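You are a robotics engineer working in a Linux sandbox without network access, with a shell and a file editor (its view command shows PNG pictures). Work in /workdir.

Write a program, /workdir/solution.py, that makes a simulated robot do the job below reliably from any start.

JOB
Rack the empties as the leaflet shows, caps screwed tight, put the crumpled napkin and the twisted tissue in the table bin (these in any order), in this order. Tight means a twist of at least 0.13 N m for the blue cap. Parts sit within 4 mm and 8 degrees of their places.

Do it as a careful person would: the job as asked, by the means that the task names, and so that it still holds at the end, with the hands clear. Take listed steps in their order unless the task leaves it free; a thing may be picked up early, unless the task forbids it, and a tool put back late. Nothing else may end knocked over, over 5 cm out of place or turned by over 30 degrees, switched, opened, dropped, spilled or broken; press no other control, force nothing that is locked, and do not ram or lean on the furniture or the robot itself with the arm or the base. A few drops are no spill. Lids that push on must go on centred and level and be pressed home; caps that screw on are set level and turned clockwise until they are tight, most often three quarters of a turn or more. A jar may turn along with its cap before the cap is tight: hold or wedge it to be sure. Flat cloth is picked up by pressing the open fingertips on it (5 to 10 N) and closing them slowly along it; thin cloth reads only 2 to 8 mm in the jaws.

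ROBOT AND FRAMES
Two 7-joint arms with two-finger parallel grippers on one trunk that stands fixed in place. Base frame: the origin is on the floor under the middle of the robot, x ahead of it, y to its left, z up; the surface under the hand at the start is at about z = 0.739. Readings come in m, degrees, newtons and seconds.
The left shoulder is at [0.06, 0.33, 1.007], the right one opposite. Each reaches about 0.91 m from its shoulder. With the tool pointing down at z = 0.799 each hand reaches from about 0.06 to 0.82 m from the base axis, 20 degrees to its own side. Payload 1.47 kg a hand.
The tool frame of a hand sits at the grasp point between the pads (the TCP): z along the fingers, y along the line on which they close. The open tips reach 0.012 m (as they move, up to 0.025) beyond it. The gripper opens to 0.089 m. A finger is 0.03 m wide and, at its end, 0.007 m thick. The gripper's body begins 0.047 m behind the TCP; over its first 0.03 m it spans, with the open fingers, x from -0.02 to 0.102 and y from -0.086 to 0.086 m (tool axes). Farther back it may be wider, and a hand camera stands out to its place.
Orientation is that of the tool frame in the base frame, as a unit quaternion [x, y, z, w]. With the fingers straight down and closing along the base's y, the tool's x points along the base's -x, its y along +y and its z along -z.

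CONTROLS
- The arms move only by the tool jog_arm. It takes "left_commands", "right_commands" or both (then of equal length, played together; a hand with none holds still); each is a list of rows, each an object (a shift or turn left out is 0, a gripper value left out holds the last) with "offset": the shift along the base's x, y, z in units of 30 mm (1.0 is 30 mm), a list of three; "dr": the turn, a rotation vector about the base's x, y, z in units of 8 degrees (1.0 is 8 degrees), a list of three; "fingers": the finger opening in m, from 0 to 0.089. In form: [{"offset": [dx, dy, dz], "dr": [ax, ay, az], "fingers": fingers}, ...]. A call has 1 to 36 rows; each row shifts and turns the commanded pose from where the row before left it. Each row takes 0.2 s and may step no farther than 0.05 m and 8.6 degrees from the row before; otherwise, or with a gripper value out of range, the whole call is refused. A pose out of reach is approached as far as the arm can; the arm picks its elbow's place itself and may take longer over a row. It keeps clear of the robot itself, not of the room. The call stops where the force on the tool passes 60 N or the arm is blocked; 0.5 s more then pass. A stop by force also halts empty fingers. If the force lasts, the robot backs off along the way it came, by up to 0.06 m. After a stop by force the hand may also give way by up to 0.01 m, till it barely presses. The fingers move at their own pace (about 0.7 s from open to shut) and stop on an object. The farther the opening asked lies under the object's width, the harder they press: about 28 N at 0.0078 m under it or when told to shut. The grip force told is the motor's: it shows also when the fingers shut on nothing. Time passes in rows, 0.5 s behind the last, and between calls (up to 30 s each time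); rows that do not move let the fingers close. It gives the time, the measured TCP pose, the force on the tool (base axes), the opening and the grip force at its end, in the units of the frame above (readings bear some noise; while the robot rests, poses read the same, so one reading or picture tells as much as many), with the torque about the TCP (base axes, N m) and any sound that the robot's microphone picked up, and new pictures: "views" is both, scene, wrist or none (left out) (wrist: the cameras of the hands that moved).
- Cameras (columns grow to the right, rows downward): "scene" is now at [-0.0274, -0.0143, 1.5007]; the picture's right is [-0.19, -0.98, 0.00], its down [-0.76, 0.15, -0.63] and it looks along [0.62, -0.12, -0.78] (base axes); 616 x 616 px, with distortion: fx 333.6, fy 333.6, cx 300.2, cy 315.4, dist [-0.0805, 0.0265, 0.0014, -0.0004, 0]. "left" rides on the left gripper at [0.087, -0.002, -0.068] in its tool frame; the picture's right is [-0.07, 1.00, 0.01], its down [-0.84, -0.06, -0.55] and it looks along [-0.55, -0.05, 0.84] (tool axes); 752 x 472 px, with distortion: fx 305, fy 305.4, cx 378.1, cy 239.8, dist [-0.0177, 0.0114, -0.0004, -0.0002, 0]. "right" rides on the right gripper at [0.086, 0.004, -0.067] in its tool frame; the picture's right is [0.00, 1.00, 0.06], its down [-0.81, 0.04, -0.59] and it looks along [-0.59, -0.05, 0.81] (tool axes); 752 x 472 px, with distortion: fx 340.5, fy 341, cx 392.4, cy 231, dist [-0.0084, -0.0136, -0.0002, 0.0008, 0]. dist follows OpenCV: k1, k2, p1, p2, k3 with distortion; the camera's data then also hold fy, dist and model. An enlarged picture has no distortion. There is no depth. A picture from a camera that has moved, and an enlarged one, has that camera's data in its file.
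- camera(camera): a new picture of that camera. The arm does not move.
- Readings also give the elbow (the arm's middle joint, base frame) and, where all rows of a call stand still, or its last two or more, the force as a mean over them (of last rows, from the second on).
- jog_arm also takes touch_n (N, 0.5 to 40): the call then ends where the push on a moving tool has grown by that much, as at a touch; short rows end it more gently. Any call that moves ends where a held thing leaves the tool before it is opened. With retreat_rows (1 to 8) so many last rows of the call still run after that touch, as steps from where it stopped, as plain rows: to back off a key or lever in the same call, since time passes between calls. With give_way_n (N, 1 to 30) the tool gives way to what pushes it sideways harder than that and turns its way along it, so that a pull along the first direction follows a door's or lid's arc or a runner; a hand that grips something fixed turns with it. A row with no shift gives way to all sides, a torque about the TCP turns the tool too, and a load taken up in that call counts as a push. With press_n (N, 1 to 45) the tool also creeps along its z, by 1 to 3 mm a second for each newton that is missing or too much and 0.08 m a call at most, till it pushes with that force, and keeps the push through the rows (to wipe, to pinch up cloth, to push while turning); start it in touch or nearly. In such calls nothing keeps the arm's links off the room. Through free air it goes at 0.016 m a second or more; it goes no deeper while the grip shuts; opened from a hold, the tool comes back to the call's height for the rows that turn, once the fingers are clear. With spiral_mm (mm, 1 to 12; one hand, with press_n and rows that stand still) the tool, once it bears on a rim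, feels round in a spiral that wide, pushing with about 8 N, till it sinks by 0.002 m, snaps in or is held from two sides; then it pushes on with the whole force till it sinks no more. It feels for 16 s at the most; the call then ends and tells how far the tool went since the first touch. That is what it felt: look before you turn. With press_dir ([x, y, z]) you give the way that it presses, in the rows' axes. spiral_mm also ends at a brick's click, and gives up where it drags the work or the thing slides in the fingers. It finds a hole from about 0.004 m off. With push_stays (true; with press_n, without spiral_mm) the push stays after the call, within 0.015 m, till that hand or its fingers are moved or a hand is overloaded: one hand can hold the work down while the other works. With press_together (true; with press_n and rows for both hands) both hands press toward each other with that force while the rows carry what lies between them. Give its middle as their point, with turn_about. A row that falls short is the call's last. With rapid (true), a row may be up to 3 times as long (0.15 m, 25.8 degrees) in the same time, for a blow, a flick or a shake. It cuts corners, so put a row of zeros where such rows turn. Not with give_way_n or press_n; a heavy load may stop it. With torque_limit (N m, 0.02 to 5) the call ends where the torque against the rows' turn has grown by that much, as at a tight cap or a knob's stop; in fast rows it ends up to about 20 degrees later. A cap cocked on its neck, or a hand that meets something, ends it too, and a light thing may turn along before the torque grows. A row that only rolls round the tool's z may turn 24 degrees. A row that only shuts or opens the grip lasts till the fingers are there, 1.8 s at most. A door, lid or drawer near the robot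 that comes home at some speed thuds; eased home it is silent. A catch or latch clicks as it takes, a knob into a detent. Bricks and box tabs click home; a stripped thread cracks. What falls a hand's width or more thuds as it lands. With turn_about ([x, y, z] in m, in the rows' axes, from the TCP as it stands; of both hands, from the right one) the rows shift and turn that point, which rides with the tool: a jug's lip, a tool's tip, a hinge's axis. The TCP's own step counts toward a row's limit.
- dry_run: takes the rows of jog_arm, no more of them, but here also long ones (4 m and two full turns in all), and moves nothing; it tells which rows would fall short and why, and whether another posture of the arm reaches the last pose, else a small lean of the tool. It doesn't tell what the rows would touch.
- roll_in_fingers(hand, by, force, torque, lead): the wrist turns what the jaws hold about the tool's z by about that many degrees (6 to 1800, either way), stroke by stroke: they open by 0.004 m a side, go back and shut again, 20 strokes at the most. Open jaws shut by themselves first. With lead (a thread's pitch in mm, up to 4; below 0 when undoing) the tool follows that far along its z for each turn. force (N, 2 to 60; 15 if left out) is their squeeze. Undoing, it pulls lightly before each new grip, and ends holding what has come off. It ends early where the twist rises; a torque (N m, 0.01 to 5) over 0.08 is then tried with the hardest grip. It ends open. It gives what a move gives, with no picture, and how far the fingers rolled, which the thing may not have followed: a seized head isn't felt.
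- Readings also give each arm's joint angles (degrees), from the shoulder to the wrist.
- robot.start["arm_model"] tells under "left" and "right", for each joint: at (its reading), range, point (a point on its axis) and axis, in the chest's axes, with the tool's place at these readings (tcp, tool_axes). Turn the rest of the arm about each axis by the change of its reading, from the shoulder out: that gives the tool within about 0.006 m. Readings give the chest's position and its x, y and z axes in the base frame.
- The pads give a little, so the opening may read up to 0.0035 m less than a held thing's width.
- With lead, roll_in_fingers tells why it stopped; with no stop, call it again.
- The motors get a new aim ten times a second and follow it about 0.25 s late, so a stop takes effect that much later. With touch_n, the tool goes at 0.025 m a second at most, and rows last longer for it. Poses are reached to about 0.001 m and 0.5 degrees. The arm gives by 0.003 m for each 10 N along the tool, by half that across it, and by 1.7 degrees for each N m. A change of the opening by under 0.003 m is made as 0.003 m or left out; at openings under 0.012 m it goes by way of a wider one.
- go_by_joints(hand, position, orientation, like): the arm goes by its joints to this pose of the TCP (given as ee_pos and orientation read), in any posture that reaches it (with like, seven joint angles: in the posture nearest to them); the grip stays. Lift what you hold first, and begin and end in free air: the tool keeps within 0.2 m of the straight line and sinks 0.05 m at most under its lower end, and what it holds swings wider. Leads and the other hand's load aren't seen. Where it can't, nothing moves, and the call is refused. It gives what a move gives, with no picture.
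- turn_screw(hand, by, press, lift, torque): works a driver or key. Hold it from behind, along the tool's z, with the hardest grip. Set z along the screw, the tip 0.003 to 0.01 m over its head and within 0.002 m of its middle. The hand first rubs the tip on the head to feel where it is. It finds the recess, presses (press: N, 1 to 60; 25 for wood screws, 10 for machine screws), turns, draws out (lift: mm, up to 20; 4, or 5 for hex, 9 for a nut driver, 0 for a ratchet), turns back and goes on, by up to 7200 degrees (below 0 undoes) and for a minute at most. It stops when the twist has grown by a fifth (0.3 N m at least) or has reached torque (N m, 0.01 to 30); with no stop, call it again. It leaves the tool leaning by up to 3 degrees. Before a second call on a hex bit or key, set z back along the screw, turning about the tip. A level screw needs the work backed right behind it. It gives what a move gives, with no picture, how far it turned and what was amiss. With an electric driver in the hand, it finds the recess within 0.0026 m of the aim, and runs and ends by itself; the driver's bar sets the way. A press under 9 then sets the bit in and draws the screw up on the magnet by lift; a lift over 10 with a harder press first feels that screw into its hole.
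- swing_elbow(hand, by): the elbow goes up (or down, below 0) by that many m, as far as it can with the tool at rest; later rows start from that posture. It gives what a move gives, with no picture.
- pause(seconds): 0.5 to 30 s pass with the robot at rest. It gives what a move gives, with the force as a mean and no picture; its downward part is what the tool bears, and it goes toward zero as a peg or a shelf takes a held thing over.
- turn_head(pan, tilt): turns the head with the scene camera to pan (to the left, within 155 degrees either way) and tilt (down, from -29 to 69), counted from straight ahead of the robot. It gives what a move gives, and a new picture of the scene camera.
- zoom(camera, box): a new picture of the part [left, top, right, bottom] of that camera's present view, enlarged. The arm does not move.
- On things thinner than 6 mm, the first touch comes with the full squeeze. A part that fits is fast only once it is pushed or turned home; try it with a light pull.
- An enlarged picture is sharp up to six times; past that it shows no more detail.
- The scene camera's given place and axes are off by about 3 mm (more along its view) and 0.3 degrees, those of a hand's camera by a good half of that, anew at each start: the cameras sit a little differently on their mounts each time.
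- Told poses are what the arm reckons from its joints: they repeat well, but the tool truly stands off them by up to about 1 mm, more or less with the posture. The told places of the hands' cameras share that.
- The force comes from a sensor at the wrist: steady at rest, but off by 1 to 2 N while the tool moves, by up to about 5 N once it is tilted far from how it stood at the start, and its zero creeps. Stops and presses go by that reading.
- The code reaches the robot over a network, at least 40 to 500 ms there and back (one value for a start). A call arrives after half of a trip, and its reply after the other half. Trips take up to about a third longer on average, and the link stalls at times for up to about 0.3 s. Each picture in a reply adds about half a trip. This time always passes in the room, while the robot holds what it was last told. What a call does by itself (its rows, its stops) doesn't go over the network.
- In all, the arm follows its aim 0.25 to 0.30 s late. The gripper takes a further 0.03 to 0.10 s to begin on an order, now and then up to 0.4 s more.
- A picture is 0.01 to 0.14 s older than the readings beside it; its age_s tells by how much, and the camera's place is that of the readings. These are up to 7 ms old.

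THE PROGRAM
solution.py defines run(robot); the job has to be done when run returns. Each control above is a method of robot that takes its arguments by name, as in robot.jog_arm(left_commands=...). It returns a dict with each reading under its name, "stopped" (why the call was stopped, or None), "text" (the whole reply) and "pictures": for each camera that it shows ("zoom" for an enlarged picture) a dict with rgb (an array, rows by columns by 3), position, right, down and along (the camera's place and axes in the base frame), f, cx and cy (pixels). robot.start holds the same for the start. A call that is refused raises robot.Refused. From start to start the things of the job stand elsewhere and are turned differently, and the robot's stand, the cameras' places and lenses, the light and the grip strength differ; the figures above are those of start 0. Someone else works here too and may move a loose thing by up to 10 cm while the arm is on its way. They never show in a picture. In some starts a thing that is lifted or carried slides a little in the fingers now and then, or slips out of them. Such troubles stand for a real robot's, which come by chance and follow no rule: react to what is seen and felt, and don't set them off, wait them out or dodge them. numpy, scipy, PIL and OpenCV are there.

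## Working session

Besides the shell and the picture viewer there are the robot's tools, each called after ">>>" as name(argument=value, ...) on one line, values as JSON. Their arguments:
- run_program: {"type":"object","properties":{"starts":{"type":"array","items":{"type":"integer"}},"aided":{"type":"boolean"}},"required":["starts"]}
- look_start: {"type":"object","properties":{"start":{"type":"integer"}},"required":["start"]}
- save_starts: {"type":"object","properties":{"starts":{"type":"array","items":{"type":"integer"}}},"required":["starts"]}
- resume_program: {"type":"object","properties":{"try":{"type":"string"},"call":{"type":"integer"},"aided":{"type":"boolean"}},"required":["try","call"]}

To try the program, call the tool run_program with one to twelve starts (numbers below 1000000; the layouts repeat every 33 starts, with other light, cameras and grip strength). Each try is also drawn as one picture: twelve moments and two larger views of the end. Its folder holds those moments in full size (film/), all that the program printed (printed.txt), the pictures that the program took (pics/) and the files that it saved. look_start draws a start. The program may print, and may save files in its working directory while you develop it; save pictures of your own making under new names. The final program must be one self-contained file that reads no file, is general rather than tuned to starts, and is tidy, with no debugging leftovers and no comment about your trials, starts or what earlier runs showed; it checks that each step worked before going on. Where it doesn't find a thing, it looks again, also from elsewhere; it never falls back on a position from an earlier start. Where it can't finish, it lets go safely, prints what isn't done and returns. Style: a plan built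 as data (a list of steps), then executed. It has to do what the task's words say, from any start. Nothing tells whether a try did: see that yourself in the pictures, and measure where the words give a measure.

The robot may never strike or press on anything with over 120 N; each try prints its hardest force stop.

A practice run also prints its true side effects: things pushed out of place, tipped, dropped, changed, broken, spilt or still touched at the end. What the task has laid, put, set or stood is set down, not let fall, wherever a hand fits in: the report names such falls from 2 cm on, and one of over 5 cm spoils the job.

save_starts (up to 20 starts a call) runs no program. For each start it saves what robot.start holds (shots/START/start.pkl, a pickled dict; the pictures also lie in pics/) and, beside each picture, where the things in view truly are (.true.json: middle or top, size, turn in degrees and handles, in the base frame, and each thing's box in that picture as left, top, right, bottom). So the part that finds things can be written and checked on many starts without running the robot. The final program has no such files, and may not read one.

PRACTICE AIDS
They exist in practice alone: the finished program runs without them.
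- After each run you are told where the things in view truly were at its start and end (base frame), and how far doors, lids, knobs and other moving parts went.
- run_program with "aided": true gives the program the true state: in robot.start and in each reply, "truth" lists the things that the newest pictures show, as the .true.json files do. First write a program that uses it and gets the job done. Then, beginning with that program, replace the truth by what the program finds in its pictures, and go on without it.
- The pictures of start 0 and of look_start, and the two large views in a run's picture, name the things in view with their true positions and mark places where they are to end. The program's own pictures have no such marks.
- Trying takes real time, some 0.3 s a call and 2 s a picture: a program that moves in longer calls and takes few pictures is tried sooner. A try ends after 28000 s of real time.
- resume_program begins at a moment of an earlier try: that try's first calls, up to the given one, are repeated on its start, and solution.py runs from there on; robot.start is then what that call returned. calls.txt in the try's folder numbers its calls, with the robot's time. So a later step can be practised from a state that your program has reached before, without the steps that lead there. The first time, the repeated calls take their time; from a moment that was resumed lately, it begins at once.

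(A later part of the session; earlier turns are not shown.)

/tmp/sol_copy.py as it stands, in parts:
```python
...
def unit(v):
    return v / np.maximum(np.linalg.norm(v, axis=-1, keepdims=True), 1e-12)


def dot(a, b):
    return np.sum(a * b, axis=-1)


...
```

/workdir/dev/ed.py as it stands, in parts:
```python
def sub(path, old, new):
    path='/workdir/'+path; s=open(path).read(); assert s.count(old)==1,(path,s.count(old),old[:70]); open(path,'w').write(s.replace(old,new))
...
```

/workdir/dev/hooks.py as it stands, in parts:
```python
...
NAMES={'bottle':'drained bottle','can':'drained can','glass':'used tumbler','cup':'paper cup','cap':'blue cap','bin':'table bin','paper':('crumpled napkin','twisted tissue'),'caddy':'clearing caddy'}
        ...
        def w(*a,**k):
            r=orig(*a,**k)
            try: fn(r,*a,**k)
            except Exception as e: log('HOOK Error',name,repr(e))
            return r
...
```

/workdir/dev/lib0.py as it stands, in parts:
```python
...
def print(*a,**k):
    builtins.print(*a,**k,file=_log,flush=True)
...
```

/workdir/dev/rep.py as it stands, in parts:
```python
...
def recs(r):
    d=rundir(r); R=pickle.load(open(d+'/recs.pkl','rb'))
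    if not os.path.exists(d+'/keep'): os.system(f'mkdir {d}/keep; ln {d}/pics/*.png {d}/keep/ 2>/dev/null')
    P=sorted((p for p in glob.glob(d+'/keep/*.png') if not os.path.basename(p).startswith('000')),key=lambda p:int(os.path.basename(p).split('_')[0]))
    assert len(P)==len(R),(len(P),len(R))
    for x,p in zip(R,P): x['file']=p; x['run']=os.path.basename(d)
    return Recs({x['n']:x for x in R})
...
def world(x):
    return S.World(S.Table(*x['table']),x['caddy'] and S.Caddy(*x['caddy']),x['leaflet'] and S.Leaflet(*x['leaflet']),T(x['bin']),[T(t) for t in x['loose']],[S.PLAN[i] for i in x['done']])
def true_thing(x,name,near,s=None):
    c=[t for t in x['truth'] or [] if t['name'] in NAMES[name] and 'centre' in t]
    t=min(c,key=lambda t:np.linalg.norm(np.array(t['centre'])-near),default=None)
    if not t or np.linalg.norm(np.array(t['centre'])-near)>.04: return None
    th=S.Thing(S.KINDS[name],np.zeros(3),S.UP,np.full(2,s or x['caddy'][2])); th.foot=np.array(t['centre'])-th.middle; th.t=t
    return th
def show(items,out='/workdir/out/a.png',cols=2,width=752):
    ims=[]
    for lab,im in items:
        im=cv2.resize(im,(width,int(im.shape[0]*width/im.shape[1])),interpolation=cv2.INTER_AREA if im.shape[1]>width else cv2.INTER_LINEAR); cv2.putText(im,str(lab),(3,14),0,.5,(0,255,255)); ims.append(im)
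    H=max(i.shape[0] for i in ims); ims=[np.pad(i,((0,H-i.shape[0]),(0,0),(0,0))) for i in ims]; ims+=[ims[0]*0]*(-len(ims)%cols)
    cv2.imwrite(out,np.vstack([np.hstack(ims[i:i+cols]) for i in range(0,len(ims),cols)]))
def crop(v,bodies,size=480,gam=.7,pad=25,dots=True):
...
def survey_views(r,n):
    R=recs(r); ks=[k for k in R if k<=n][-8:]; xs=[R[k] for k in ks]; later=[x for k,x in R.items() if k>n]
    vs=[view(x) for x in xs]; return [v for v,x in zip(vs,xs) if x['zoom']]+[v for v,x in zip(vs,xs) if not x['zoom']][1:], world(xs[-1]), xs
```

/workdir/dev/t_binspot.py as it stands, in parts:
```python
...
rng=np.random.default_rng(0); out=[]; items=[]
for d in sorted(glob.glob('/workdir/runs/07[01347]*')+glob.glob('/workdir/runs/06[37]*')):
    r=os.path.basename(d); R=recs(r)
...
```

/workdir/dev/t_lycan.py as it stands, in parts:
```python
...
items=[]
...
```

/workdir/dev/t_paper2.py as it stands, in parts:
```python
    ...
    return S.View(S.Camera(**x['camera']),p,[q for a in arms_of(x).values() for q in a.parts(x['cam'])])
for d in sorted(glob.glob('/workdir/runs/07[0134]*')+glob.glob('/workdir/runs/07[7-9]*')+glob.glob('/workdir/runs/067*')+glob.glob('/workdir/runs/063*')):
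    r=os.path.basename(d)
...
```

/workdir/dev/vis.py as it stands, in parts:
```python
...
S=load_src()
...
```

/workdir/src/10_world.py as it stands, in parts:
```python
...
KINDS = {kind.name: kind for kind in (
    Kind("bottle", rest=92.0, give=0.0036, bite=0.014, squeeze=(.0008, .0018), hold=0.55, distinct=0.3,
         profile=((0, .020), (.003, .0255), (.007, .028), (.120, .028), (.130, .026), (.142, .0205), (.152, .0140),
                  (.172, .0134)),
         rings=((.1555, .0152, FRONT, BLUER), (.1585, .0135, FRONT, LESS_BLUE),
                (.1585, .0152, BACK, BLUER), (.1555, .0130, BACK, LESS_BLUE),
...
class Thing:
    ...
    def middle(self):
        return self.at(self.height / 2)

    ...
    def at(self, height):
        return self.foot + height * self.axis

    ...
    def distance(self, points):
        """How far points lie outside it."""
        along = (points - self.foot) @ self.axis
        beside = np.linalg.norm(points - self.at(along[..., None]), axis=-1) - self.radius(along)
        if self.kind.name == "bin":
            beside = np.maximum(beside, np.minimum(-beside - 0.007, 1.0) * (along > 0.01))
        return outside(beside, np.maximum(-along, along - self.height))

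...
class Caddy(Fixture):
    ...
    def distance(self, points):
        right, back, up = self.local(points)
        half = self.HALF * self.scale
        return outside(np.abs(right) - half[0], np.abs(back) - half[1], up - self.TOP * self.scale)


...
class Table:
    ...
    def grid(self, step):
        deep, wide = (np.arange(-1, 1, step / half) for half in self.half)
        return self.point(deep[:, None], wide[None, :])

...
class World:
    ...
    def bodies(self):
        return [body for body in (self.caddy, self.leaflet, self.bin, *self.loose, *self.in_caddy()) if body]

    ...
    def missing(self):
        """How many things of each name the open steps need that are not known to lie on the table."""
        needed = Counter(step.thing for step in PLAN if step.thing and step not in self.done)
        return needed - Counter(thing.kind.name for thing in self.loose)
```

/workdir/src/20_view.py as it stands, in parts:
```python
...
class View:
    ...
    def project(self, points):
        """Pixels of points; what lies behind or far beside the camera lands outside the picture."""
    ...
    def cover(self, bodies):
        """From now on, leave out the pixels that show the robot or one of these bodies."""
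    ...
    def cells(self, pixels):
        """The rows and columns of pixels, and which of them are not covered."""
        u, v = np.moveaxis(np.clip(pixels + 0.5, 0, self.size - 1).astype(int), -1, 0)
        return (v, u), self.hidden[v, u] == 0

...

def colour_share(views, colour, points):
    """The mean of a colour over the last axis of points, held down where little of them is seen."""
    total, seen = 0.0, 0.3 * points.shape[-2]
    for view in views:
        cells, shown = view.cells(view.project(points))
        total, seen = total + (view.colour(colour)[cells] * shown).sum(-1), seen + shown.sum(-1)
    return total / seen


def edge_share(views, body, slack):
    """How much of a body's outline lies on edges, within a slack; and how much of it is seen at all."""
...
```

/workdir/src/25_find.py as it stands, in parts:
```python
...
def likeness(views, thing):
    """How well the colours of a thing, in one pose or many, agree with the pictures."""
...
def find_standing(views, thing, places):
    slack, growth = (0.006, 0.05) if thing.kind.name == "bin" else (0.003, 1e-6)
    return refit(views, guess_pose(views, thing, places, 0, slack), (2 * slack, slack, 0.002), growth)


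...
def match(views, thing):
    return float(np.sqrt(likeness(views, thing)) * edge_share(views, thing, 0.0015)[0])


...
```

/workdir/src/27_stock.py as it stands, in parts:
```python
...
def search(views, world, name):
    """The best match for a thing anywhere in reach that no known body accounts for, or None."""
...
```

```bash
cd /workdir; dev/build; sed -n 82,260p src/40_arms.py
```

```text
2237 solution.py
    def move(self, goal, step=0.03, **options):
        """Go straight to a pose."""
        here, axes, rows = self.pose, self.frame[1], []
        for pose in between(here, goal, step, 7.0):
            following = tool_axes(*pose[3:])
            spin = Rotation.from_matrix(following @ axes.T).as_rotvec(degrees=True)
            spin /= max(np.linalg.norm(spin) / 8.4, 1.0)
            rows.append({"offset": ((pose[:3] - here[:3]) / 0.03).tolist(), "dr": (spin / 8.0).tolist()})
            here, axes = pose, following
        return self.jog(rows, **options)

    def is_at(self, pose, within):
        """Whether it is within this distance of a pose; a degree counts as two millimetres."""
        return np.linalg.norm((self.pose - pose) * [1, 1, 1, 0.001, 0.002]) < within

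    def reach(self, pose, within=0.0008):
        """Go straight to a pose through free air, and make sure of being there."""
        for _ in range(3):
            if self.is_at(pose, within):
                return
            stopped = self.move(pose)
            if stopped and not ("left the tool" in stopped and self.holds()):
                raise Setback(stopped)
        if not self.is_at(pose, within + 0.002):
            raise Setback(f"the {self.side} arm fell short of its aim")

    def travel(self, corners):
        """Follow a route, keeping the elbow up as the route has it."""
        for corner in corners:
            for pose in between(self.pose, corner, 0.18, 70.0):
                self.reach(pose, 0.008)
                if np.linalg.norm(self.read("elbow") - posture(self.side, self.pose)[2]) > 0.05:
                    self.link.call("swing_elbow", hand=self.side, by=0.2)

    def feel_down(self, pose, force, step):
        """Go down to a pose till the tool touches; returns how far above the pose it stopped."""
        self.move(pose, step, touch_n=force)
        return self.pose[2] - pose[2]

    def twist(self, centre, angle, press, torque):
        """Turn clockwise round an upright axis while pressing down; returns how far, and whether it met the torque."""
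        before, count = self.pose, int(np.ceil(abs(angle) / 5.0))
        stopped = self.jog([{"dr": [0.0, 0.0, -float(angle) / count / 8.0]}] * count, torque_limit=torque,
                           turn_about=((centre - before[:3]) * [1, 1, 0]).tolist(), press_n=press, press_dir=[0, 0, -1])
        if stopped and "torque" not in stopped:
            raise Setback(stopped)
        return before[3] - self.pose[3], bool(stopped)

    def grip(self, opening):
        if abs(opening - self.opening) > 0.001:
            self.jog([{"fingers": float(opening)}] * 3)

    def forces(self, count):
        """Up to so many readings of the grip force, which flickers while it is light."""
        for index in range(count):
            if index:
                self.link.call("pause", seconds=0.5)
            yield float(self.read("finger_force"))

    def holds(self):
        return any(force > FAINT for force in self.forces(8))

    def pinch(self, grasp):
        """Take hold of a thing just firmly enough.

        Jaws that close well under the width of a thin wall crush it, so they come a little closer at each go.
        """
        for go in range(12):
            opening, enough = grasp.width - grasp.squeeze - 0.0005 * go, max(grasp.load.kind.hold - 0.1 * go, 0.55)
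            self.grip(max(self.opening, opening + 0.005))
            self.grip(opening)
            if self.firm or sum(takewhile(lambda force: force > FAINT, self.forces(4))) / 4 > enough:
                return
        raise Setback(f"the fingers missed the {grasp.load.kind.name}")

    def let_go(self):
        self.grip(self.grasp.release)
        self.grasp = None

    def check_rid_of(self, grasp):
        """Make sure that a paper that has been let go does not cling to a finger."""
        self.grip(PAPER_PINCH)
        if self.holds():
            self.grasp = grasp
            raise Setback("the paper clings to the fingers")

    def back_out(self):
        """Rise straight up from among the things."""
        if self.way_out:
            opening, height = self.way_out
            if not self.grasp:
                self.grip(max(opening, self.opening))
            self.reach(raised(self.pose, max(height - self.pose[2], 0)), 0.004)
            self.way_out = None
```

>>> run_program(starts=[990,993], aided=true)

```text
start 990: the program ran to its end; ended at 739 s after 440 calls; force stops 0; side effects: none; picture: runs/081_start990/film.png
truly, at the start (base frame, m): drained bottle middle [0.659, -0.593, 0.826], turned -93.0 degrees; drained bottle middle [0.528, -0.457, 0.765], turned 178.0 degrees; drained can middle [0.439, -0.288, 0.807], turned -79.0 degrees; used tumbler middle [0.643, 0.282, 0.784], turned 72.0 degrees; used tumbler middle [0.659, -0.391, 0.784], turned 79.0 degrees; paper cup middle [0.818, 0.302, 0.776], turned 97.0 degrees; blue cap middle [0.513, -0.587, 0.747], turned 82.0 degrees; blue cap middle [0.474, -0.07, 0.747], turned -14.0 degrees; crumpled napkin middle [0.488, 0.242, 0.753]; twisted tissue middle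 [0.511, 0.12, 0.751]; table bin middle [0.687, 0.074, 0.803], turned 106.0 degrees; clearing caddy middle [0.649, -0.161, 0.759], turned -89.0 degrees
truly, at the end (base frame, m): drained bottle middle [0.693, -0.068, 0.832], turned -81.0 degrees; drained bottle middle [0.696, -0.159, 0.832], turned -161.0 degrees; drained can middle [0.695, -0.251, 0.813], turned -49.0 degrees; used tumbler middle [0.61, -0.161, 0.79], turned 23.0 degrees; used tumbler middle [0.609, -0.071, 0.79], turned 128.0 degrees; paper cup middle [0.612, -0.252, 0.782], turned 49.0 degrees; blue cap middle [0.693, -0.068, 0.914], turned 85.0 degrees; blue cap middle [0.696, -0.159, 0.914], turned -10.0 degrees; crumpled napkin middle [0.68, 0.063, 0.759]; table bin top [0.687, 0.074, 0.745], turned 106.0 degrees; twisted tissue middle [0.696, 0.11, 0.758]

start 993: the program ran to its end; ended at 1140 s after 683 calls; force stops 0; side effects: none; picture: runs/081_start993/film.png
truly, at the start (base frame, m): drained bottle middle [0.664, -0.272, 0.837], turned 120.0 degrees; drained bottle middle [0.495, -0.333, 0.773], turned -175.0 degrees; drained can middle [0.532, 0.318, 0.817], turned -170.0 degrees; used tumbler middle [0.834, -0.292, 0.793], turned 37.0 degrees; used tumbler middle [0.661, -0.191, 0.793], turned -74.0 degrees; paper cup middle [0.394, 0.214, 0.784], turned 38.0 degrees; blue cap middle [0.457, -0.017, 0.754], turned 96.0 degrees; blue cap middle [0.394, 0.14, 0.754], turned 7.0 degrees; crumpled napkin middle [0.411, 0.367, 0.759]; twisted tissue middle [0.454, 0.25, 0.757]; table bin middle [0.684, 0.301, 0.814], turned -161.0 degrees; clearing caddy middle [0.631, 0.058, 0.767], turned -37.0 degrees
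truly, at the end (base frame, m): drained bottle middle [0.584, 0.155, 0.844], turned 110.0 degrees; drained bottle middle [0.661, 0.097, 0.844], turned 43.0 degrees; drained can middle [0.736, 0.04, 0.823], turned -113.0 degrees; used tumbler middle [0.608, 0.025, 0.799], turned 117.0 degrees; used tumbler middle [0.531, 0.084, 0.799], turned -73.0 degrees; paper cup middle [0.683, -0.031, 0.791], turned -15.0 degrees; blue cap middle [0.584, 0.155, 0.93], turned 6.0 degrees; blue cap middle [0.661, 0.097, 0.93], turned -14.0 degrees; crumpled napkin middle [0.675, 0.292, 0.766]; table bin top [0.684, 0.301, 0.752], turned -161.0 degrees; twisted tissue middle [0.713, 0.316, 0.774]
```

```bash
cd /workdir; cat dev/pinches.py; grep -n "squeeze\|hold=" src/*.py; grep -n -i "can\|setback\|SETB" runs/081_start993/log.txt | cut -c1-260 | head -50
```

```text
import glob,re,collections,sys,numpy as np
D=collections.defaultdict(list)
for f in sorted(sum((glob.glob(f'/workdir/runs/{r}_*/moves.txt') for r in sys.argv[1:]),[])):
    cur=None
    for l in open(f):
        w=l.split()
        if len(w)<2: continue
        if w[1]=='transfer' and len(w)>5:
            k=w[3]
            if k=='bottle': k='ly' if abs(float(re.search(r'pick\((.*?)\)',l)[1].split()[4])-float(w[5]))>20 else 'neck'
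            cur=[f.split('start')[1].split('/')[0],w[5][:-2],[]]; D[k].append(cur); down=False
        elif cur and 'touch_n' in l: down=True
        elif cur and down and len(w)>3 and w[2] in 'lr' and (m:=re.search(r' w ([\d.]+) ([\d.]+)',l)):
            z=float(re.search(r'\((.*?)\)',l)[1].split()[2])
            if cur[2] and z>cur[3]+.01: cur[2].append([float(m[1])*1e3,[float(m[2])],'up']); cur=None; continue
            if not cur[2]: cur.append(z)
            if w[3]=='3r': cur[2].append([float(m[1])*1e3,[float(m[2])],'!' if 'crack' in l else ''])
            elif w[3]=='pause' and cur[2]: cur[2][-1][1].append(float(m[2]))
        elif w[1]=='>>': cur=None
for k in ('neck','ly','can'):
    print(k)
    o=[]
    for c in D[k]:
        s=c[2]
        if len(s)<2: continue
        cl=s[:-1][::2]; w0=cl[0][0]
        o.append(c[0]+':'+' '.join(f'{np.mean(F)*10:.0f}{t}' for w,F,t in cl))
    print(' | '.join(o))
src/10_world.py:24:    squeeze: tuple = ()     # how far under its width the fingers first close on it as it stands, and as it lies
src/10_world.py:31:    Kind("bottle", rest=92.0, give=0.0036, bite=0.014, squeeze=(.0008, .0018), hold=0.55, distinct=0.3,
src/10_world.py:41:    Kind("can", bite=0.028, squeeze=(.0001, .0001), hold=0.55,
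src/10_world.py:47:    Kind("glass", rest=87.7, bite=0.025, squeeze=(.005, .005), likely=0.33,
src/10_world.py:53:    Kind("cup", rest=84.5, bite=0.022, squeeze=(.007, .011), likely=0.4, distinct=0.64,
src/10_world.py:59:    Kind("cap", bite=0.012, squeeze=(.012, .012), likely=0.3, distinct=0.62,
src/30_plan.py:204:    squeeze: float
src/30_plan.py:237:        return Grasp(tilt, load, poses, width, thing.kind.squeeze[0], thing.height - level + 0.035, merit)
src/30_plan.py:241:    return Grasp(tilt, load, poses_along(load, thing), width, thing.kind.squeeze[1], 0.08, merit)
src/40_arms.py:150:            opening, enough = grasp.width - grasp.squeeze - 0.0005 * go, max(grasp.load.kind.hold - 0.1 * go, 0.55)
2:[17]   survey  missing {} cup0 can21 bot1 bot2 pap4 pap7 cap2 cap2 gla2 gla2
7:[65]   survey  missing {} cup1 bot2 bot1 pap4 pap7 cap1 cap2 gla4 gla2 can20
93:[288]   transfer right can tilt -65.0 pick(0.510 0.292 0.781 41 25) -> Stand(0.482 -0.101 0.746)
95:[300] >> rack can (back right): stopped in row 5 (right hand): the arm was blocked; the commanded pose is now the measured one
111:[324]   search can (0.523 0.312 0.774) lying 0.22
112:[324]   survey {'thorough': False} missing {} cup1 pap4 pap8 gla4 gla2 can14
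113:[324]   transfer right can tilt -55.0 pick(0.509 0.303 0.780 32 35) -> Stand(0.482 -0.101 0.746)
120:[331]   near can q=0.34 err[-11.7 1.0 -43.4] tilt 0/90.0 moved [0.3 8.4]
146:[348]   load can q=0.23 err[-11.2 -7.8 -41.6] tilt 0/90.4 dfoot [0.4 -0.0 -0.5]
153:[356]   load can q=0.18 err[-14.5 40.0 13.4] tilt 91/0.5 dfoot [0.2 0.7 0.0]
160:[362]   load can q=0.33 err[-16.0 43.7 -19.0] tilt 91/11.6 dfoot [31.1 -0.8 9.5]
163:[364]   transfer left can tilt 16.0 pick(0.481 -0.099 0.883 -70 16) -> Stand(0.737 0.039 0.752)
173:[376]   !!NEW drained can (0.510 -0.133 0.774) 90 25
174:[376]   near can q=0.35 err[-18.4 8.4 43.0] tilt 90/0.0 moved [10.0 -23.2]
175:[376] >> rack can (back right): the can is not where it was
216:[433]   search can (0.510 -0.133 0.774) lying 0.78
217:[433]   survey {'thorough': True} missing {} cup1 pap4 pap2 gla3 gla1 can0
218:[433]   transfer right can tilt 65.0 pick(0.515 -0.147 0.781 -70 -25) -> Stand(0.511 -0.122 0.746)
223:[438]   near can q=0.78 err[0.4 -0.6 -0.4] tilt 90/90.0 moved [0.4 -0.3]
238:[450]   load can q=0.75 err[-0.1 -0.8 0.8] tilt 90/90.4 dfoot [-0.2 0.0 -1.0]
245:[457]   load can q=0.76 err[0.9 -1.5 0.6] tilt 0/0.3 dfoot [-0.1 0.2 0.5]
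254:[464]   transfer right can tilt 24.0 pick(0.507 -0.125 0.883 40 24) -> Stand(0.737 0.039 0.752)
258:[468]   !!NEW drained can (0.510 -0.120 0.817) 0 35
259:[468]   near can q=0.79 err[-0.1 -0.6 -0.0] tilt 0/0.0 moved [-0.6 1.1]
262:[471]   near can q=0.80 err[-0.2 -0.6 -0.0] tilt 0/0.0 moved [-0.2 0.0]
273:[479]   load can q=0.74 err[0.7 0.2 0.5] tilt 0/0.4 dfoot [1.1 0.8 -0.3]
279:[485]   load can q=0.73 err[1.0 -0.0 0.2] tilt 0/0.6 dfoot [0.0 0.2 0.6]
289:[493]   !!NEW drained can (0.736 0.040 0.823) 0 60
290:[493]   near can q=0.76 err[0.5 -0.5 0.4] tilt 0/0.0 moved [-0.1 0.2]
292:[493] >> Done: rack can (back right)
```

```bash
cd /workdir/dev; python3 pinches.py 081; sed -n 85,184p ../src/25_find.py; sed -n 40,110p ../src/27_stock.py; sed -n 41,46p ../src/10_world.py; python3 - <<'E'
from rep import *
r='081_start993'; vs,w,xs=survey_views(r,65); w=world(recs(r)[70])
can=[t for t in w.loose if t.kind.name=='can'][0]; t=true_thing(xs[0],'can',np.array([.532,.318,.817]))
print(can.foot,can.axis,t.foot)
show([(i,crop(v,[can,t],400)) for i,v in enumerate(vs) if v.cells(v.project(t.middle))[1]],cols=3,width=400)
E
```

```text
neck
990:6 | 990:0 5 14 | 993:6 | 993:6 6 13
ly
990:1 3 3 8 | 993:5 4 12
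can
990:2 13 | 993:0 4 1 3 18 | 993:5 9 | 993:1 10

def likeness(views, thing):
    """How well the colours of a thing, in one pose or many, agree with the pictures."""
    def share(height, points, colour):
        return colour_share(views, colour, thing.at(height * thing.scale[0])[..., None, :] + points)

    shares = [share(height, disc(radius), colour) for height, radius, colour in thing.patches]
    height, _, colour = thing.patches[0]
    around = share(height, disc(thing.profile[1].max() + 0.012)[1:], colour)
    return np.maximum(shares[0] - 0.6 * around, 0) * np.mean(np.add(shares, 0.3), axis=0)


def shifted(thing, figures):
    """A thing moved by x and y and turned on the table, by one set of these figures or many."""
    axis = Rotation.from_rotvec(figures[..., 2:3] * UP, degrees=True).apply(thing.axis)
    return replace(thing, foot=thing.middle + figures[..., :3] * [1, 1, 0] - axis * thing.height / 2, axis=axis)


def refit(views, thing, reaches, growth=1e-6):
    """The thing moved along the table, turned if it lies and grown if it may, till it meets the pictures' edges."""
    return snap(lambda figures: replace(shifted(thing, figures), scale=thing.scale + figures[3:]),
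                np.zeros(5), [0.01, 0.01, 6.0, growth, growth], views, reaches)


def find_near(views, thing, spread):
    """A thing where its edges are best seen within this spread of where it was, and how well they are."""
    steps = np.arange(-spread, spread + 0.001, 0.002)
    turns = range(-90, 90, 10) if thing.kind.name == "cap" else (-4, 0, 4)
    moves = np.array(list(product(steps, steps, turns if thing.toppled else [0])))
    best = moves[plainest(views, shifted(thing, moves), 0.001)]
    thing = refit(views, shifted(thing, best), FINE[1:])
    return thing, edge_share(views, thing, 0.0005)[0]


def guess_pose(views, thing, places, slant, slack):
    """The pose at this slant, on one of these places, in which a thing best matches the pictures."""
    thing = thing.laid_down(np.zeros(3), np.arange(0.0, 360.0, 5.0 if slant % 180 else 360.0), slant)
    height, radius, colour = thing.patches[0]
    marks = thing.at(height * thing.scale[0])
    share = colour_share(views, colour, places[:, None] + marks[0] * UP + disc(radius / 2)[[0, 1, 3, 5]])
    places = places[np.argsort(-share)[:250 if slant % 180 else 4000]]
    thing.foot = (places[:, None] + thing.foot - marks * [1, 1, 0]).reshape(-1, 3)
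    thing.axis = np.tile(thing.axis, (len(places), 1))
    colours = likeness(views, thing)
    keep = np.argsort(-colours)[:1200 if slant % 180 else 600]
    thing.foot, thing.axis = thing.foot[keep], thing.axis[keep]
    best = np.argmax(np.sqrt(colours[keep]) * edge_share(views, thing, slack)[0])
    return replace(thing, foot=thing.foot[best], axis=thing.axis[best])


def find_standing(views, thing, places):
    slack, growth = (0.006, 0.05) if thing.kind.name == "bin" else (0.003, 1e-6)
    return refit(views, guess_pose(views, thing, places, 0, slack), (2 * slack, slack, 0.002), growth)


def find_lying(views, thing, places):
    thing = refit(views, guess_pose(views, thing, places, thing.kind.rest, 0.003), (0.006, 0.003, 0.002))
    ways_round = [find_near(views, shifted(thing, np.array([0.0, 0.0, turn])), 0.02)[0] for turn in (0, 180)]
    return max(thing, *ways_round, key=partial(match, views))


def find_propped(views, thing, places, slant):
    """A thing that has come to rest anyhow, at about this slant."""
    thing = guess_pose(views, thing, places, slant, 0.005)

    def build(figures):
        axis = unit(thing.axis + figures[3:])
        return replace(thing, foot=thing.middle + figures[:3] - axis * thing.height / 2, axis=axis)

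    return snap(build, np.zeros(6), [0.01] * 3 + [0.15] * 3, views, (0.008, 0.006, *FINE))


def match(views, thing):
    return float(np.sqrt(likeness(views, thing)) * edge_share(views, thing, 0.0015)[0])


def find_paper(views, plan, step):
    """The largest lump on this grid of table points that could be a wad of paper, or None.

    Flat white may be a lamp's glare, so it counts only where all cameras see it on the same spot.
    """
    points = plan[..., None, :] + 0.012 * UP
    white = (colour_share(views, "crumpled", points) > 0.55) | (colour_share(views, "pale", points) > 0.88)
    lumps, count = ndimage.label(ndimage.binary_opening(white), np.ones((3, 3)))
    rim = np.ones_like(white)
    rim[1:-1, 1:-1] = False
    paper, largest = None, 0.0004
    for label in set(range(1, count + 1)) - set(lumps[rim]):
        spots = plan[lumps == label]
        area = len(spots) * step ** 2
        axis = np.linalg.svd(spots - spots.mean(0), full_matrices=False)[2][0]
        frame = np.array([axis, np.cross(UP, axis)])
        low, high = np.percentile((spots - spots.mean(0)) @ frame.T, [1, 99], axis=0)
        length, width = high - low + step
        if largest < area < 0.004 and length < 0.13 and width < 0.065:
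            foot = spots.mean(0) + (low[0] - step / 2) * axis + PAPER_MIDDLE * UP
            paper, largest = Thing(KINDS["paper"], foot, axis, np.array([length, np.clip(width / 2, .014, .022)])), area
    return paper



def search(views, world, name):
    """The best match for a thing anywhere in reach that no known body accounts for, or None."""
    for view in views:
        view.cover(world.bodies())
    if name == "paper":
        return find_paper(views, world.table.grid(0.003)[4:-4, 4:-4], 0.003)
    places = world.table.grid(0.004)[3:-3, 3:-3].reshape(-1, 3)
    reach = np.min([np.linalg.norm((places - shoulder)[:, :2], axis=1) for shoulder in SHOULDER.values()], axis=0)
    places, kind = places[reach < 0.96], KINDS[name]
    thing = Thing(kind, places[0], UP, np.full(2, 1.0 if name == "bin" else world.caddy.scale))
    beside = world.caddy.distance(places)
    best = find_standing(views, thing, places[beside > 0])
    share = match(views, best)
    if name == "bottle" or (name != "bin" and (share < 0.5 or world.done)):
        lying = find_lying(views, thing, places[beside > 0])
        if (lying_share := match(views, lying)) > share + 0.08:
            best, share = lying, lying_share
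    if name != "bin" and share < 0.6 and world.done:
        for view in views:
            view.cover([body for body in world.bodies() if body is not world.caddy])
        places = np.vstack([places, *(places[beside < 0] + rise * Caddy.TOP * UP for rise in (0.5, 1.0))])
        propped = max((find_propped(views, thing, places, slant) for slant in SLANTS), key=partial(match, views))
        if (propped_share := match(views, propped) - 0.15) > share:
            best, share = propped, propped_share
    return best if share > kind.likely else None


def follow(views, world, thing):
    """A known thing where it is now, or None if it is gone. What can't be seen is taken to have stayed."""
    spot, others = np.array([*thing.middle[:2], world.level]), [body for body in world.bodies() if body is not thing]
    if thing.kind.name == "paper":
        for view in views:
            view.cover(others)
        steps = np.arange(-0.07, 0.07, 0.002)[:, None]
        found = find_paper(views, spot + steps[:, None] * [1, 0, 0] + steps * [0, 1, 0], 0.002)
    else:
        for view in views:
            view.cover_before(thing, others)
        resting = thing.laid_down(spot, angle_of(thing.axis)) if thing.toppled else thing.set_down(spot)
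        found, share = find_near(views, resting, 0.008)
        if thing is world.bin and not world.done:
            found = refit(views, found, FINE, 0.05)
        found = found if share > 0.5 and match(views, found) > thing.kind.likely else None
    seen = sum(view.cells(view.project(thing.skin()))[1].mean() for view in views)
    return found or (thing if seen < 0.7 else None)


def take_stock(world, views):
    """Bring the bin and the loose things up to date, the plainest to see first."""
    world.bin = world.bin and follow(views, world, world.bin)
    world.loose = list(filter(None, [follow(views, world, thing) for thing in world.loose]))
    world.bin = world.bin or search(views, world, "bin")
    for name in ("cup", "can", "bottle", "paper", "cap", "glass"):
        while world.missing()[name] and (thing := search(views, world, name)):
            world.loose.append(thing)


    Kind("can", bite=0.028, squeeze=(.0001, .0001), hold=0.55,
         profile=((0, .022), (.011, .0263), (.120, .0263), (.134, .0222)),
         rings=((.134, .0218, RIM, ANY), (.134, .0218, RIM, ANY), (.116, .0263, FRONT, BLUER),
                (.116, .0263, FRONT, BLUER), (.012, .0263, RIM, ANY)),
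         sides=((.014, .058, ANY), (.072, .118, ANY)),
         patches=((.065, .012, "yellow"), (.105, .008, "yellow"), (.134, .014, "other"))),
[0.5746 0.3488 0.7736] [-0.7526 -0.6585  0.    ] [0.532  0.318  0.7456]
```

View /workdir/out/a.png

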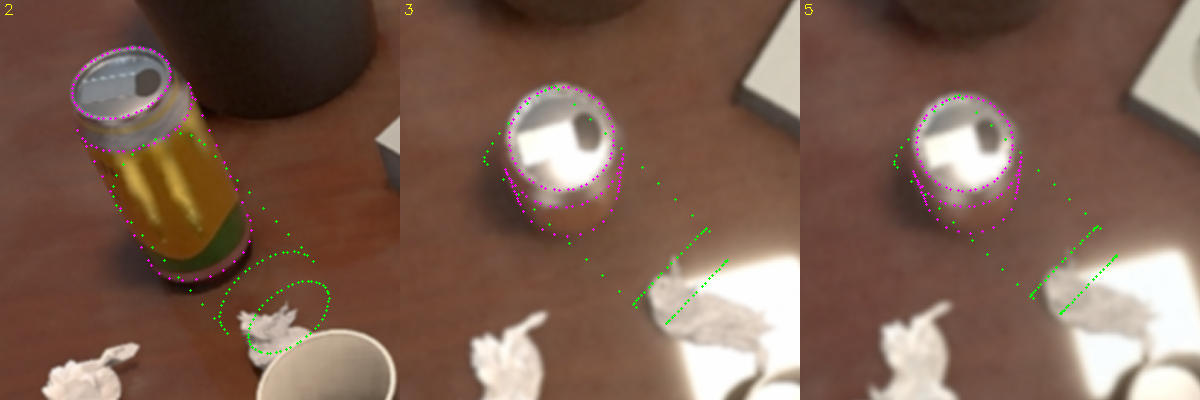

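```bash
cd /workdir/dev; sed -n 8,64p ../src/10_world.py; grep -n -B4 -A3 "blocked" ../runs/081_start993/moves.txt | cut -c1-250 | head -24; python3 - <<'E'
from rep import *
r='081_start993'
for n in (17,65):
    vs,w,xs=survey_views(r,n); w=world(recs(r)[n+14]); 
    can=[t for t in w.loose if t.kind.name=='can'][0]; t=true_thing(recs(r)[65],'can',np.array([.532,.318,.817])) or true_thing(survey_views(r,65)[2][0],'can',np.array([.532,.318,.817]))
    w.loose=[o for o in w.loose if o.kind.name=='cup']
    if n==17:
        for v,v2 in zip(vs,survey_views(r,65)[0]): v.camera.wood,v.camera.white=v2.camera.wood,v2.camera.white
    for v in vs: v.cover(w.bodies())
    pl=w.table.grid(.004)[3:-3,3:-3].reshape(-1,3); pl=pl[w.caddy.distance(pl)>0]
    st=S.find_standing(vs,S.Thing(S.KINDS['can'],pl[0],S.UP,t.scale),pl)
    for nm,b in (('belief',can),('true',t),('standing',st)): print(n,nm,b.middle.round(3),b.toppled,S.likeness(vs,b).round(2),np.round(S.edge_share(vs,b,.0015),2),round(S.match(vs,b),2))
E
```

```text
# one inside only through the mouth.
FRONT, BACK, WHOLE, RIM, END_ON, INSIDE = range(6)


@dataclass(frozen=True)
class Kind:
    """A round thing at scale 1: its shape, its looks and how it is held."""
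    name: str
    profile: tuple          # (height, radius) from the foot up
    rings: tuple = ()       # edges round it: (height, radius, part, contrast)
    sides: tuple = ()       # stretches of its silhouette: (from height, to height, contrast)
    patches: tuple = ()     # level discs of one colour: (height, radius, colour)
    flank: tuple = ()       # the patches that it shows on its side, if they are others
    rest: float = 90.0      # how far from upright it lies on a level top
    give: float = 0.0       # how much lower it then lies than its shape suggests
    bite: float = 0.0       # how far below the top the fingertips reach
    squeeze: tuple = ()     # how far under its width the fingers first close on it as it stands, and as it lies
    hold: float = 1.3       # the grip force that is enough to carry it
    likely: float = 0.2     # how well it has to match the pictures to count as seen on the table
    distinct: float = 0.48  # how much of its outline has to show to tell it from its empty place in the caddy


KINDS = {kind.name: kind for kind in (
    Kind("bottle", rest=92.0, give=0.0036, bite=0.014, squeeze=(.0008, .0018), hold=0.55, distinct=0.3,
         profile=((0, .020), (.003, .0255), (.007, .028), (.120, .028), (.130, .026), (.142, .0205), (.152, .0140),
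                  (.172, .0134)),
         rings=((.1555, .0152, FRONT, BLUER), (.1585, .0135, FRONT, LESS_BLUE),
                (.1585, .0152, BACK, BLUER), (.1555, .0130, BACK, LESS_BLUE),
                (.157, .0154, END_ON, ANY), (.157, .0128, END_ON, ANY), (.121, .028, END_ON, ANY),
                (.108, .028, FRONT, LESS_BLUE), (.064, .028, FRONT, BRIGHTER),
                (.008, .028, FRONT, BRIGHTER), (.001, .0215, FRONT, BRIGHTER)),
         sides=((.012, .055, ANY), (.076, .104, BLUER), (.118, .145, ANY)),
         patches=((.088, .023, "blue"), (.030, .015, "other"), (.135, .010, "other"))),
    Kind("can", bite=0.028, squeeze=(.0001, .0001), hold=0.55,
         profile=((0, .022), (.011, .0263), (.120, .0263), (.134, .0222)),
         rings=((.134, .0218, RIM, ANY), (.134, .0218, RIM, ANY), (.116, .0263, FRONT, BLUER),
                (.116, .0263, FRONT, BLUER), (.012, .0263, RIM, ANY)),
         sides=((.014, .058, ANY), (.072, .118, ANY)),
         patches=((.065, .012, "yellow"), (.105, .008, "yellow"), (.134, .014, "other"))),
    Kind("glass", rest=87.7, bite=0.025, squeeze=(.005, .005), likely=0.33,
         profile=((0, .0255), (.088, .029)),
         rings=((.088, .0290, WHOLE, ANY), (.088, .0290, BACK, ANY), (.088, .0275, FRONT, ANY),
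                (.010, .0235, WHOLE, ANY), (0, .0255, FRONT, ANY)),
         sides=((.008, .038, ANY), (.048, .078, ANY)),
         patches=((.050, .015, "other"), (.010, .015, "amber"), (.080, .018, "other"))),
    Kind("cup", rest=84.5, bite=0.022, squeeze=(.007, .011), likely=0.4, distinct=0.64,
         profile=((0, .022), (.069, .0272), (.072, .0295)),
         rings=((.0712, .0296, WHOLE, ANY), (.0712, .0296, BACK, ANY), (.0712, .0268, FRONT, ANY),
                (0, .022, FRONT, ANY), (.004, .0209, INSIDE, ANY)),
         sides=((.006, .030, ANY), (.039, .063, ANY)),
         patches=((.072, .024, "pale"),), flank=((.036, .016, "amber"),)),
    Kind("cap", bite=0.012, squeeze=(.012, .012), likely=0.3, distinct=0.62,
         profile=((0, .0163), (.015, .0163)),
         rings=((.0147, .0160, BACK, ANY), (.0147, .0160, BACK, BLUER), (.015, .0148, FRONT, ANY),
                (.0003, .0158, FRONT, ANY), (.0003, .0158, FRONT, BLUER)),
         sides=((.002, .013, BLUER),),
         patches=((.015, .012, "blue"),)),
389-[296] 535.4 r swing_elbow  (0.458 -0.000 1.148 24 50) F [-0.6, 0.0, -0.2] T [0.02, -0.09, -0.03] w 0.0396 0.0 q [18, -24, 22, 132, -13, 23, 28]  
390-[297] 537.4 r 6r  (0.485 0.146 1.071 33 50) F [-0.7, 0.2, -0.4] T [0.02, -0.12, -0.07] w 0.0396 0.0 q [8, 6, 42, 114, -54, 20, 60]  
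391-[298] 539.3 r 6r  (0.509 0.292 0.996 41 50) F [-0.6, 0.3, 0.0] T [-0.02, -0.07, -0.07] w 0.0396 0.0 q [28, 39, 36, 84, -73, 27, 64]  
392-[299] 540.7 r swing_elbow  (0.510 0.291 0.996 41 50) F [-0.7, 0.0, -0.5] T [0.05, -0.13, -0.06] w 0.0396 0.1 q [52, 33, 2, 87, -46, 15, 52]  
393:[300] 543.1 r 5r  (0.511 0.301 0.904 41 29) F [-1.5, -0.6, 4.8] T [0.13, -0.14, -0.02] w 0.0389 1.7 q [45, 48, 17, 68, -28, 38, 30] stopped in row 5 (right hand): the arm was blocked; the commanded pose is now the measured stops so far: 1
394:[300] >> rack can (back right): stopped in row 5 (right hand): the arm was blocked; the commanded pose is now the measured one
395-[301] 544.2 r pause  (0.511 0.301 0.904 41 29) F [-1.5, -0.6, 5.3] T [0.13, -0.15, -0.03] w 0.0389 1.2 q [45, 48, 17, 68, -28, 38, 30]  stops so far: 1
396-[302] 545.3 r pause  (0.511 0.301 0.904 41 29) F [-1.5, -0.8, 5.2] T [0.16, -0.14, -0.02] w 0.0389 1.1 q [45, 48, 17, 68, -28, 38, 30]  stops so far: 1
397-[303] 546.4 r pause  (0.511 0.301 0.904 41 29) F [-1.4, -0.6, 5.2] T [0.13, -0.14, -0.03] w 0.0389 0.7 q [45, 48, 17, 68, -28, 38, 30]  stops so far: 1
17 belief [0.525 0.298 0.776] True 0.32 [0.41 3.66] 0.23
17 true [0.532 0.318 0.817] False 0.12 [0.88 2.34] 0.3
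17 standing [0.523 0.294 0.817] False 0.28 [0.32 2.31] 0.17
65 belief [0.521 0.302 0.774] True 0.37 [0.41 3.3 ] 0.25
65 true [0.532 0.318 0.817] False 0.14 [0.9  2.31] 0.34
65 standing [0.971 0.602 0.817] False 0.35 [0.07 1.36] 0.04
```

```bash
cd /workdir/dev; rm -rf /tmp/src_old; cp -r ../src /tmp/src_old; python3 - <<'E'
from ed import sub
sub('src/20_view.py','''def colour_share(views, colour, points):
    """The mean of a colour over the last axis of points, held down where little of them is seen."""
    total, seen = 0.0, 0.3 * points.shape[-2]
    for view in views:
        cells, shown = view.cells(view.project(points))
''','''def colour_share(views, colour, points, hidden_along=None):
    """The mean of a colour over the last axis of points, held down where little of them is seen."""
    total, seen = 0.0, 0.3 * points.shape[-2]
    for view in views:
        cells, shown = view.cells(view.project(points))
        if hidden_along is not None:
            shown &= np.abs(dot(unit(points - view.origin), hidden_along[..., None, :])) < 0.9
''')
sub('src/25_find.py','''        return colour_share(views, colour, thing.at(height * thing.scale[0])[..., None, :] + points)
''','''        return colour_share(views, colour, thing.at(height * thing.scale[0])[..., None, :] + points,
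                            thing.axis if colour == thing.kind.wall else None)
''')
sub('src/10_world.py','''    rest: float = 90.0 ''','''    wall: str = None        # a colour that does not show from its ends
    rest: float = 90.0 ''')
sub('src/10_world.py','''squeeze=(.0001, .0001), hold=0.55,''','''squeeze=(.0001, .0001), hold=0.55, wall="yellow",''')
E
cat > t_kind.py <<'E'
from rep import *
kinds=sys.argv[1:]; out={k:[] for k in kinds}
for d in sorted(glob.glob('/workdir/runs/07[01347]*')+glob.glob('/workdir/runs/067*')+glob.glob('/workdir/runs/08*')):
    r=os.path.basename(d)
    if not os.path.exists(d+'/recs.pkl'): continue
    R=recs(r); n=max(k for k,x in R.items() if not x['done']); vs,w,xs=survey_views(r,n); w1=world(R[min(k for k in R if k>n)])
    tr=[t for x in xs for t in x['truth'] or [] if 'centre' in t]
    for k in kinds:
        order=("cup","can","bottle","paper","cap","glass"); w.loose=[o for o in w1.loose if order.index(o.kind.name)<order.index(k)]
        T0=[np.array(t['centre']) for t in tr if t['name'] in NAMES[k]]
        if not T0: continue
        keep=S.KINDS[k]; S.KINDS[k]=replace(keep,likely=-1); qs=[];es=[]
        while w.missing()[k]:
            f=S.search(vs,w,k); qs.append(S.match(vs,f)); es.append(min(np.linalg.norm(f.middle-t) for t in T0)*1000); w.loose.append(f)
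        g=S.search(vs,w,k); S.KINDS[k]=keep
        out[k].append((r,max(es),min(qs),S.match(vs,g)))
for k in kinds:
    E=np.array([o[1:] for o in out[k]]); print(k,len(E),'err',np.sort(E[:,0])[-4:].round(1),'true',np.sort(E[:,1])[:6].round(2),np.median(E[:,1]).round(2),'false',np.sort(E[:,2])[-5:].round(2),out[k][E[:,0].argmax()][0],out[k][E[:,1].argmin()][0])
E
(SRC=/tmp/src_old python3 t_kind.py can > /tmp/o1 2>&1 &  python3 t_kind.py can > /tmp/o2 2>&1; wait); cat /tmp/o1 /tmp/o2; cat t_lycan.py | head -20
```

```text
can 36 err [ 3.   3.7  9.4 45.9] true [0.23 0.27 0.29 0.34 0.35 0.36] 0.56 false [0.17 0.21 0.22 0.26 0.31] 081_start993 081_start993
can 36 err [2.4 2.5 3.  3.7] true [0.46 0.47 0.5  0.5  0.53 0.54] 0.68 false [0.13 0.16 0.17 0.25 0.27] 071_start84 077_start88
from rep import *
items=[]
for r,n in (('022_start43',140),('022_start44',199),('022_start45',237),('022_start45',770)):
    vs,w,xs=survey_views(r,n); w.loose=[t for t in w.loose if t.kind.name!='can']
    t=S.search(vs,w,'can'); tr=[q for q in (true_thing(x,'can',t.middle) for x in xs) if q][0]
    print(r,t.toppled,mm(t.middle-tr.t['centre']),round(S.match(vs,t),2),round(S.match(vs,S.refit(vs,S.shifted(t,np.array([0,0,180.])),S.FINE)),2))
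    items.append((r,crop(max(vs,key=lambda v:v.sharpness(t.middle)*v.cells(v.project(t.skin()))[1].mean()**3),[t])))
    for m,x in recs(r).items():
        if m>n and x.get('tags',[[0]])[0][:2]==('spot','can') and np.linalg.norm(x['tags'][0][2]-t.middle)<.03 and n!=770:
            v=view(x); f,q=S.find_near([v],t,.024); print('   ',m,round(q,2),mm(f.middle-tr.t['centre']),f.axis@t.axis>0); items.append((m,crop(v,[f])))
show(items,cols=6,width=300)
```

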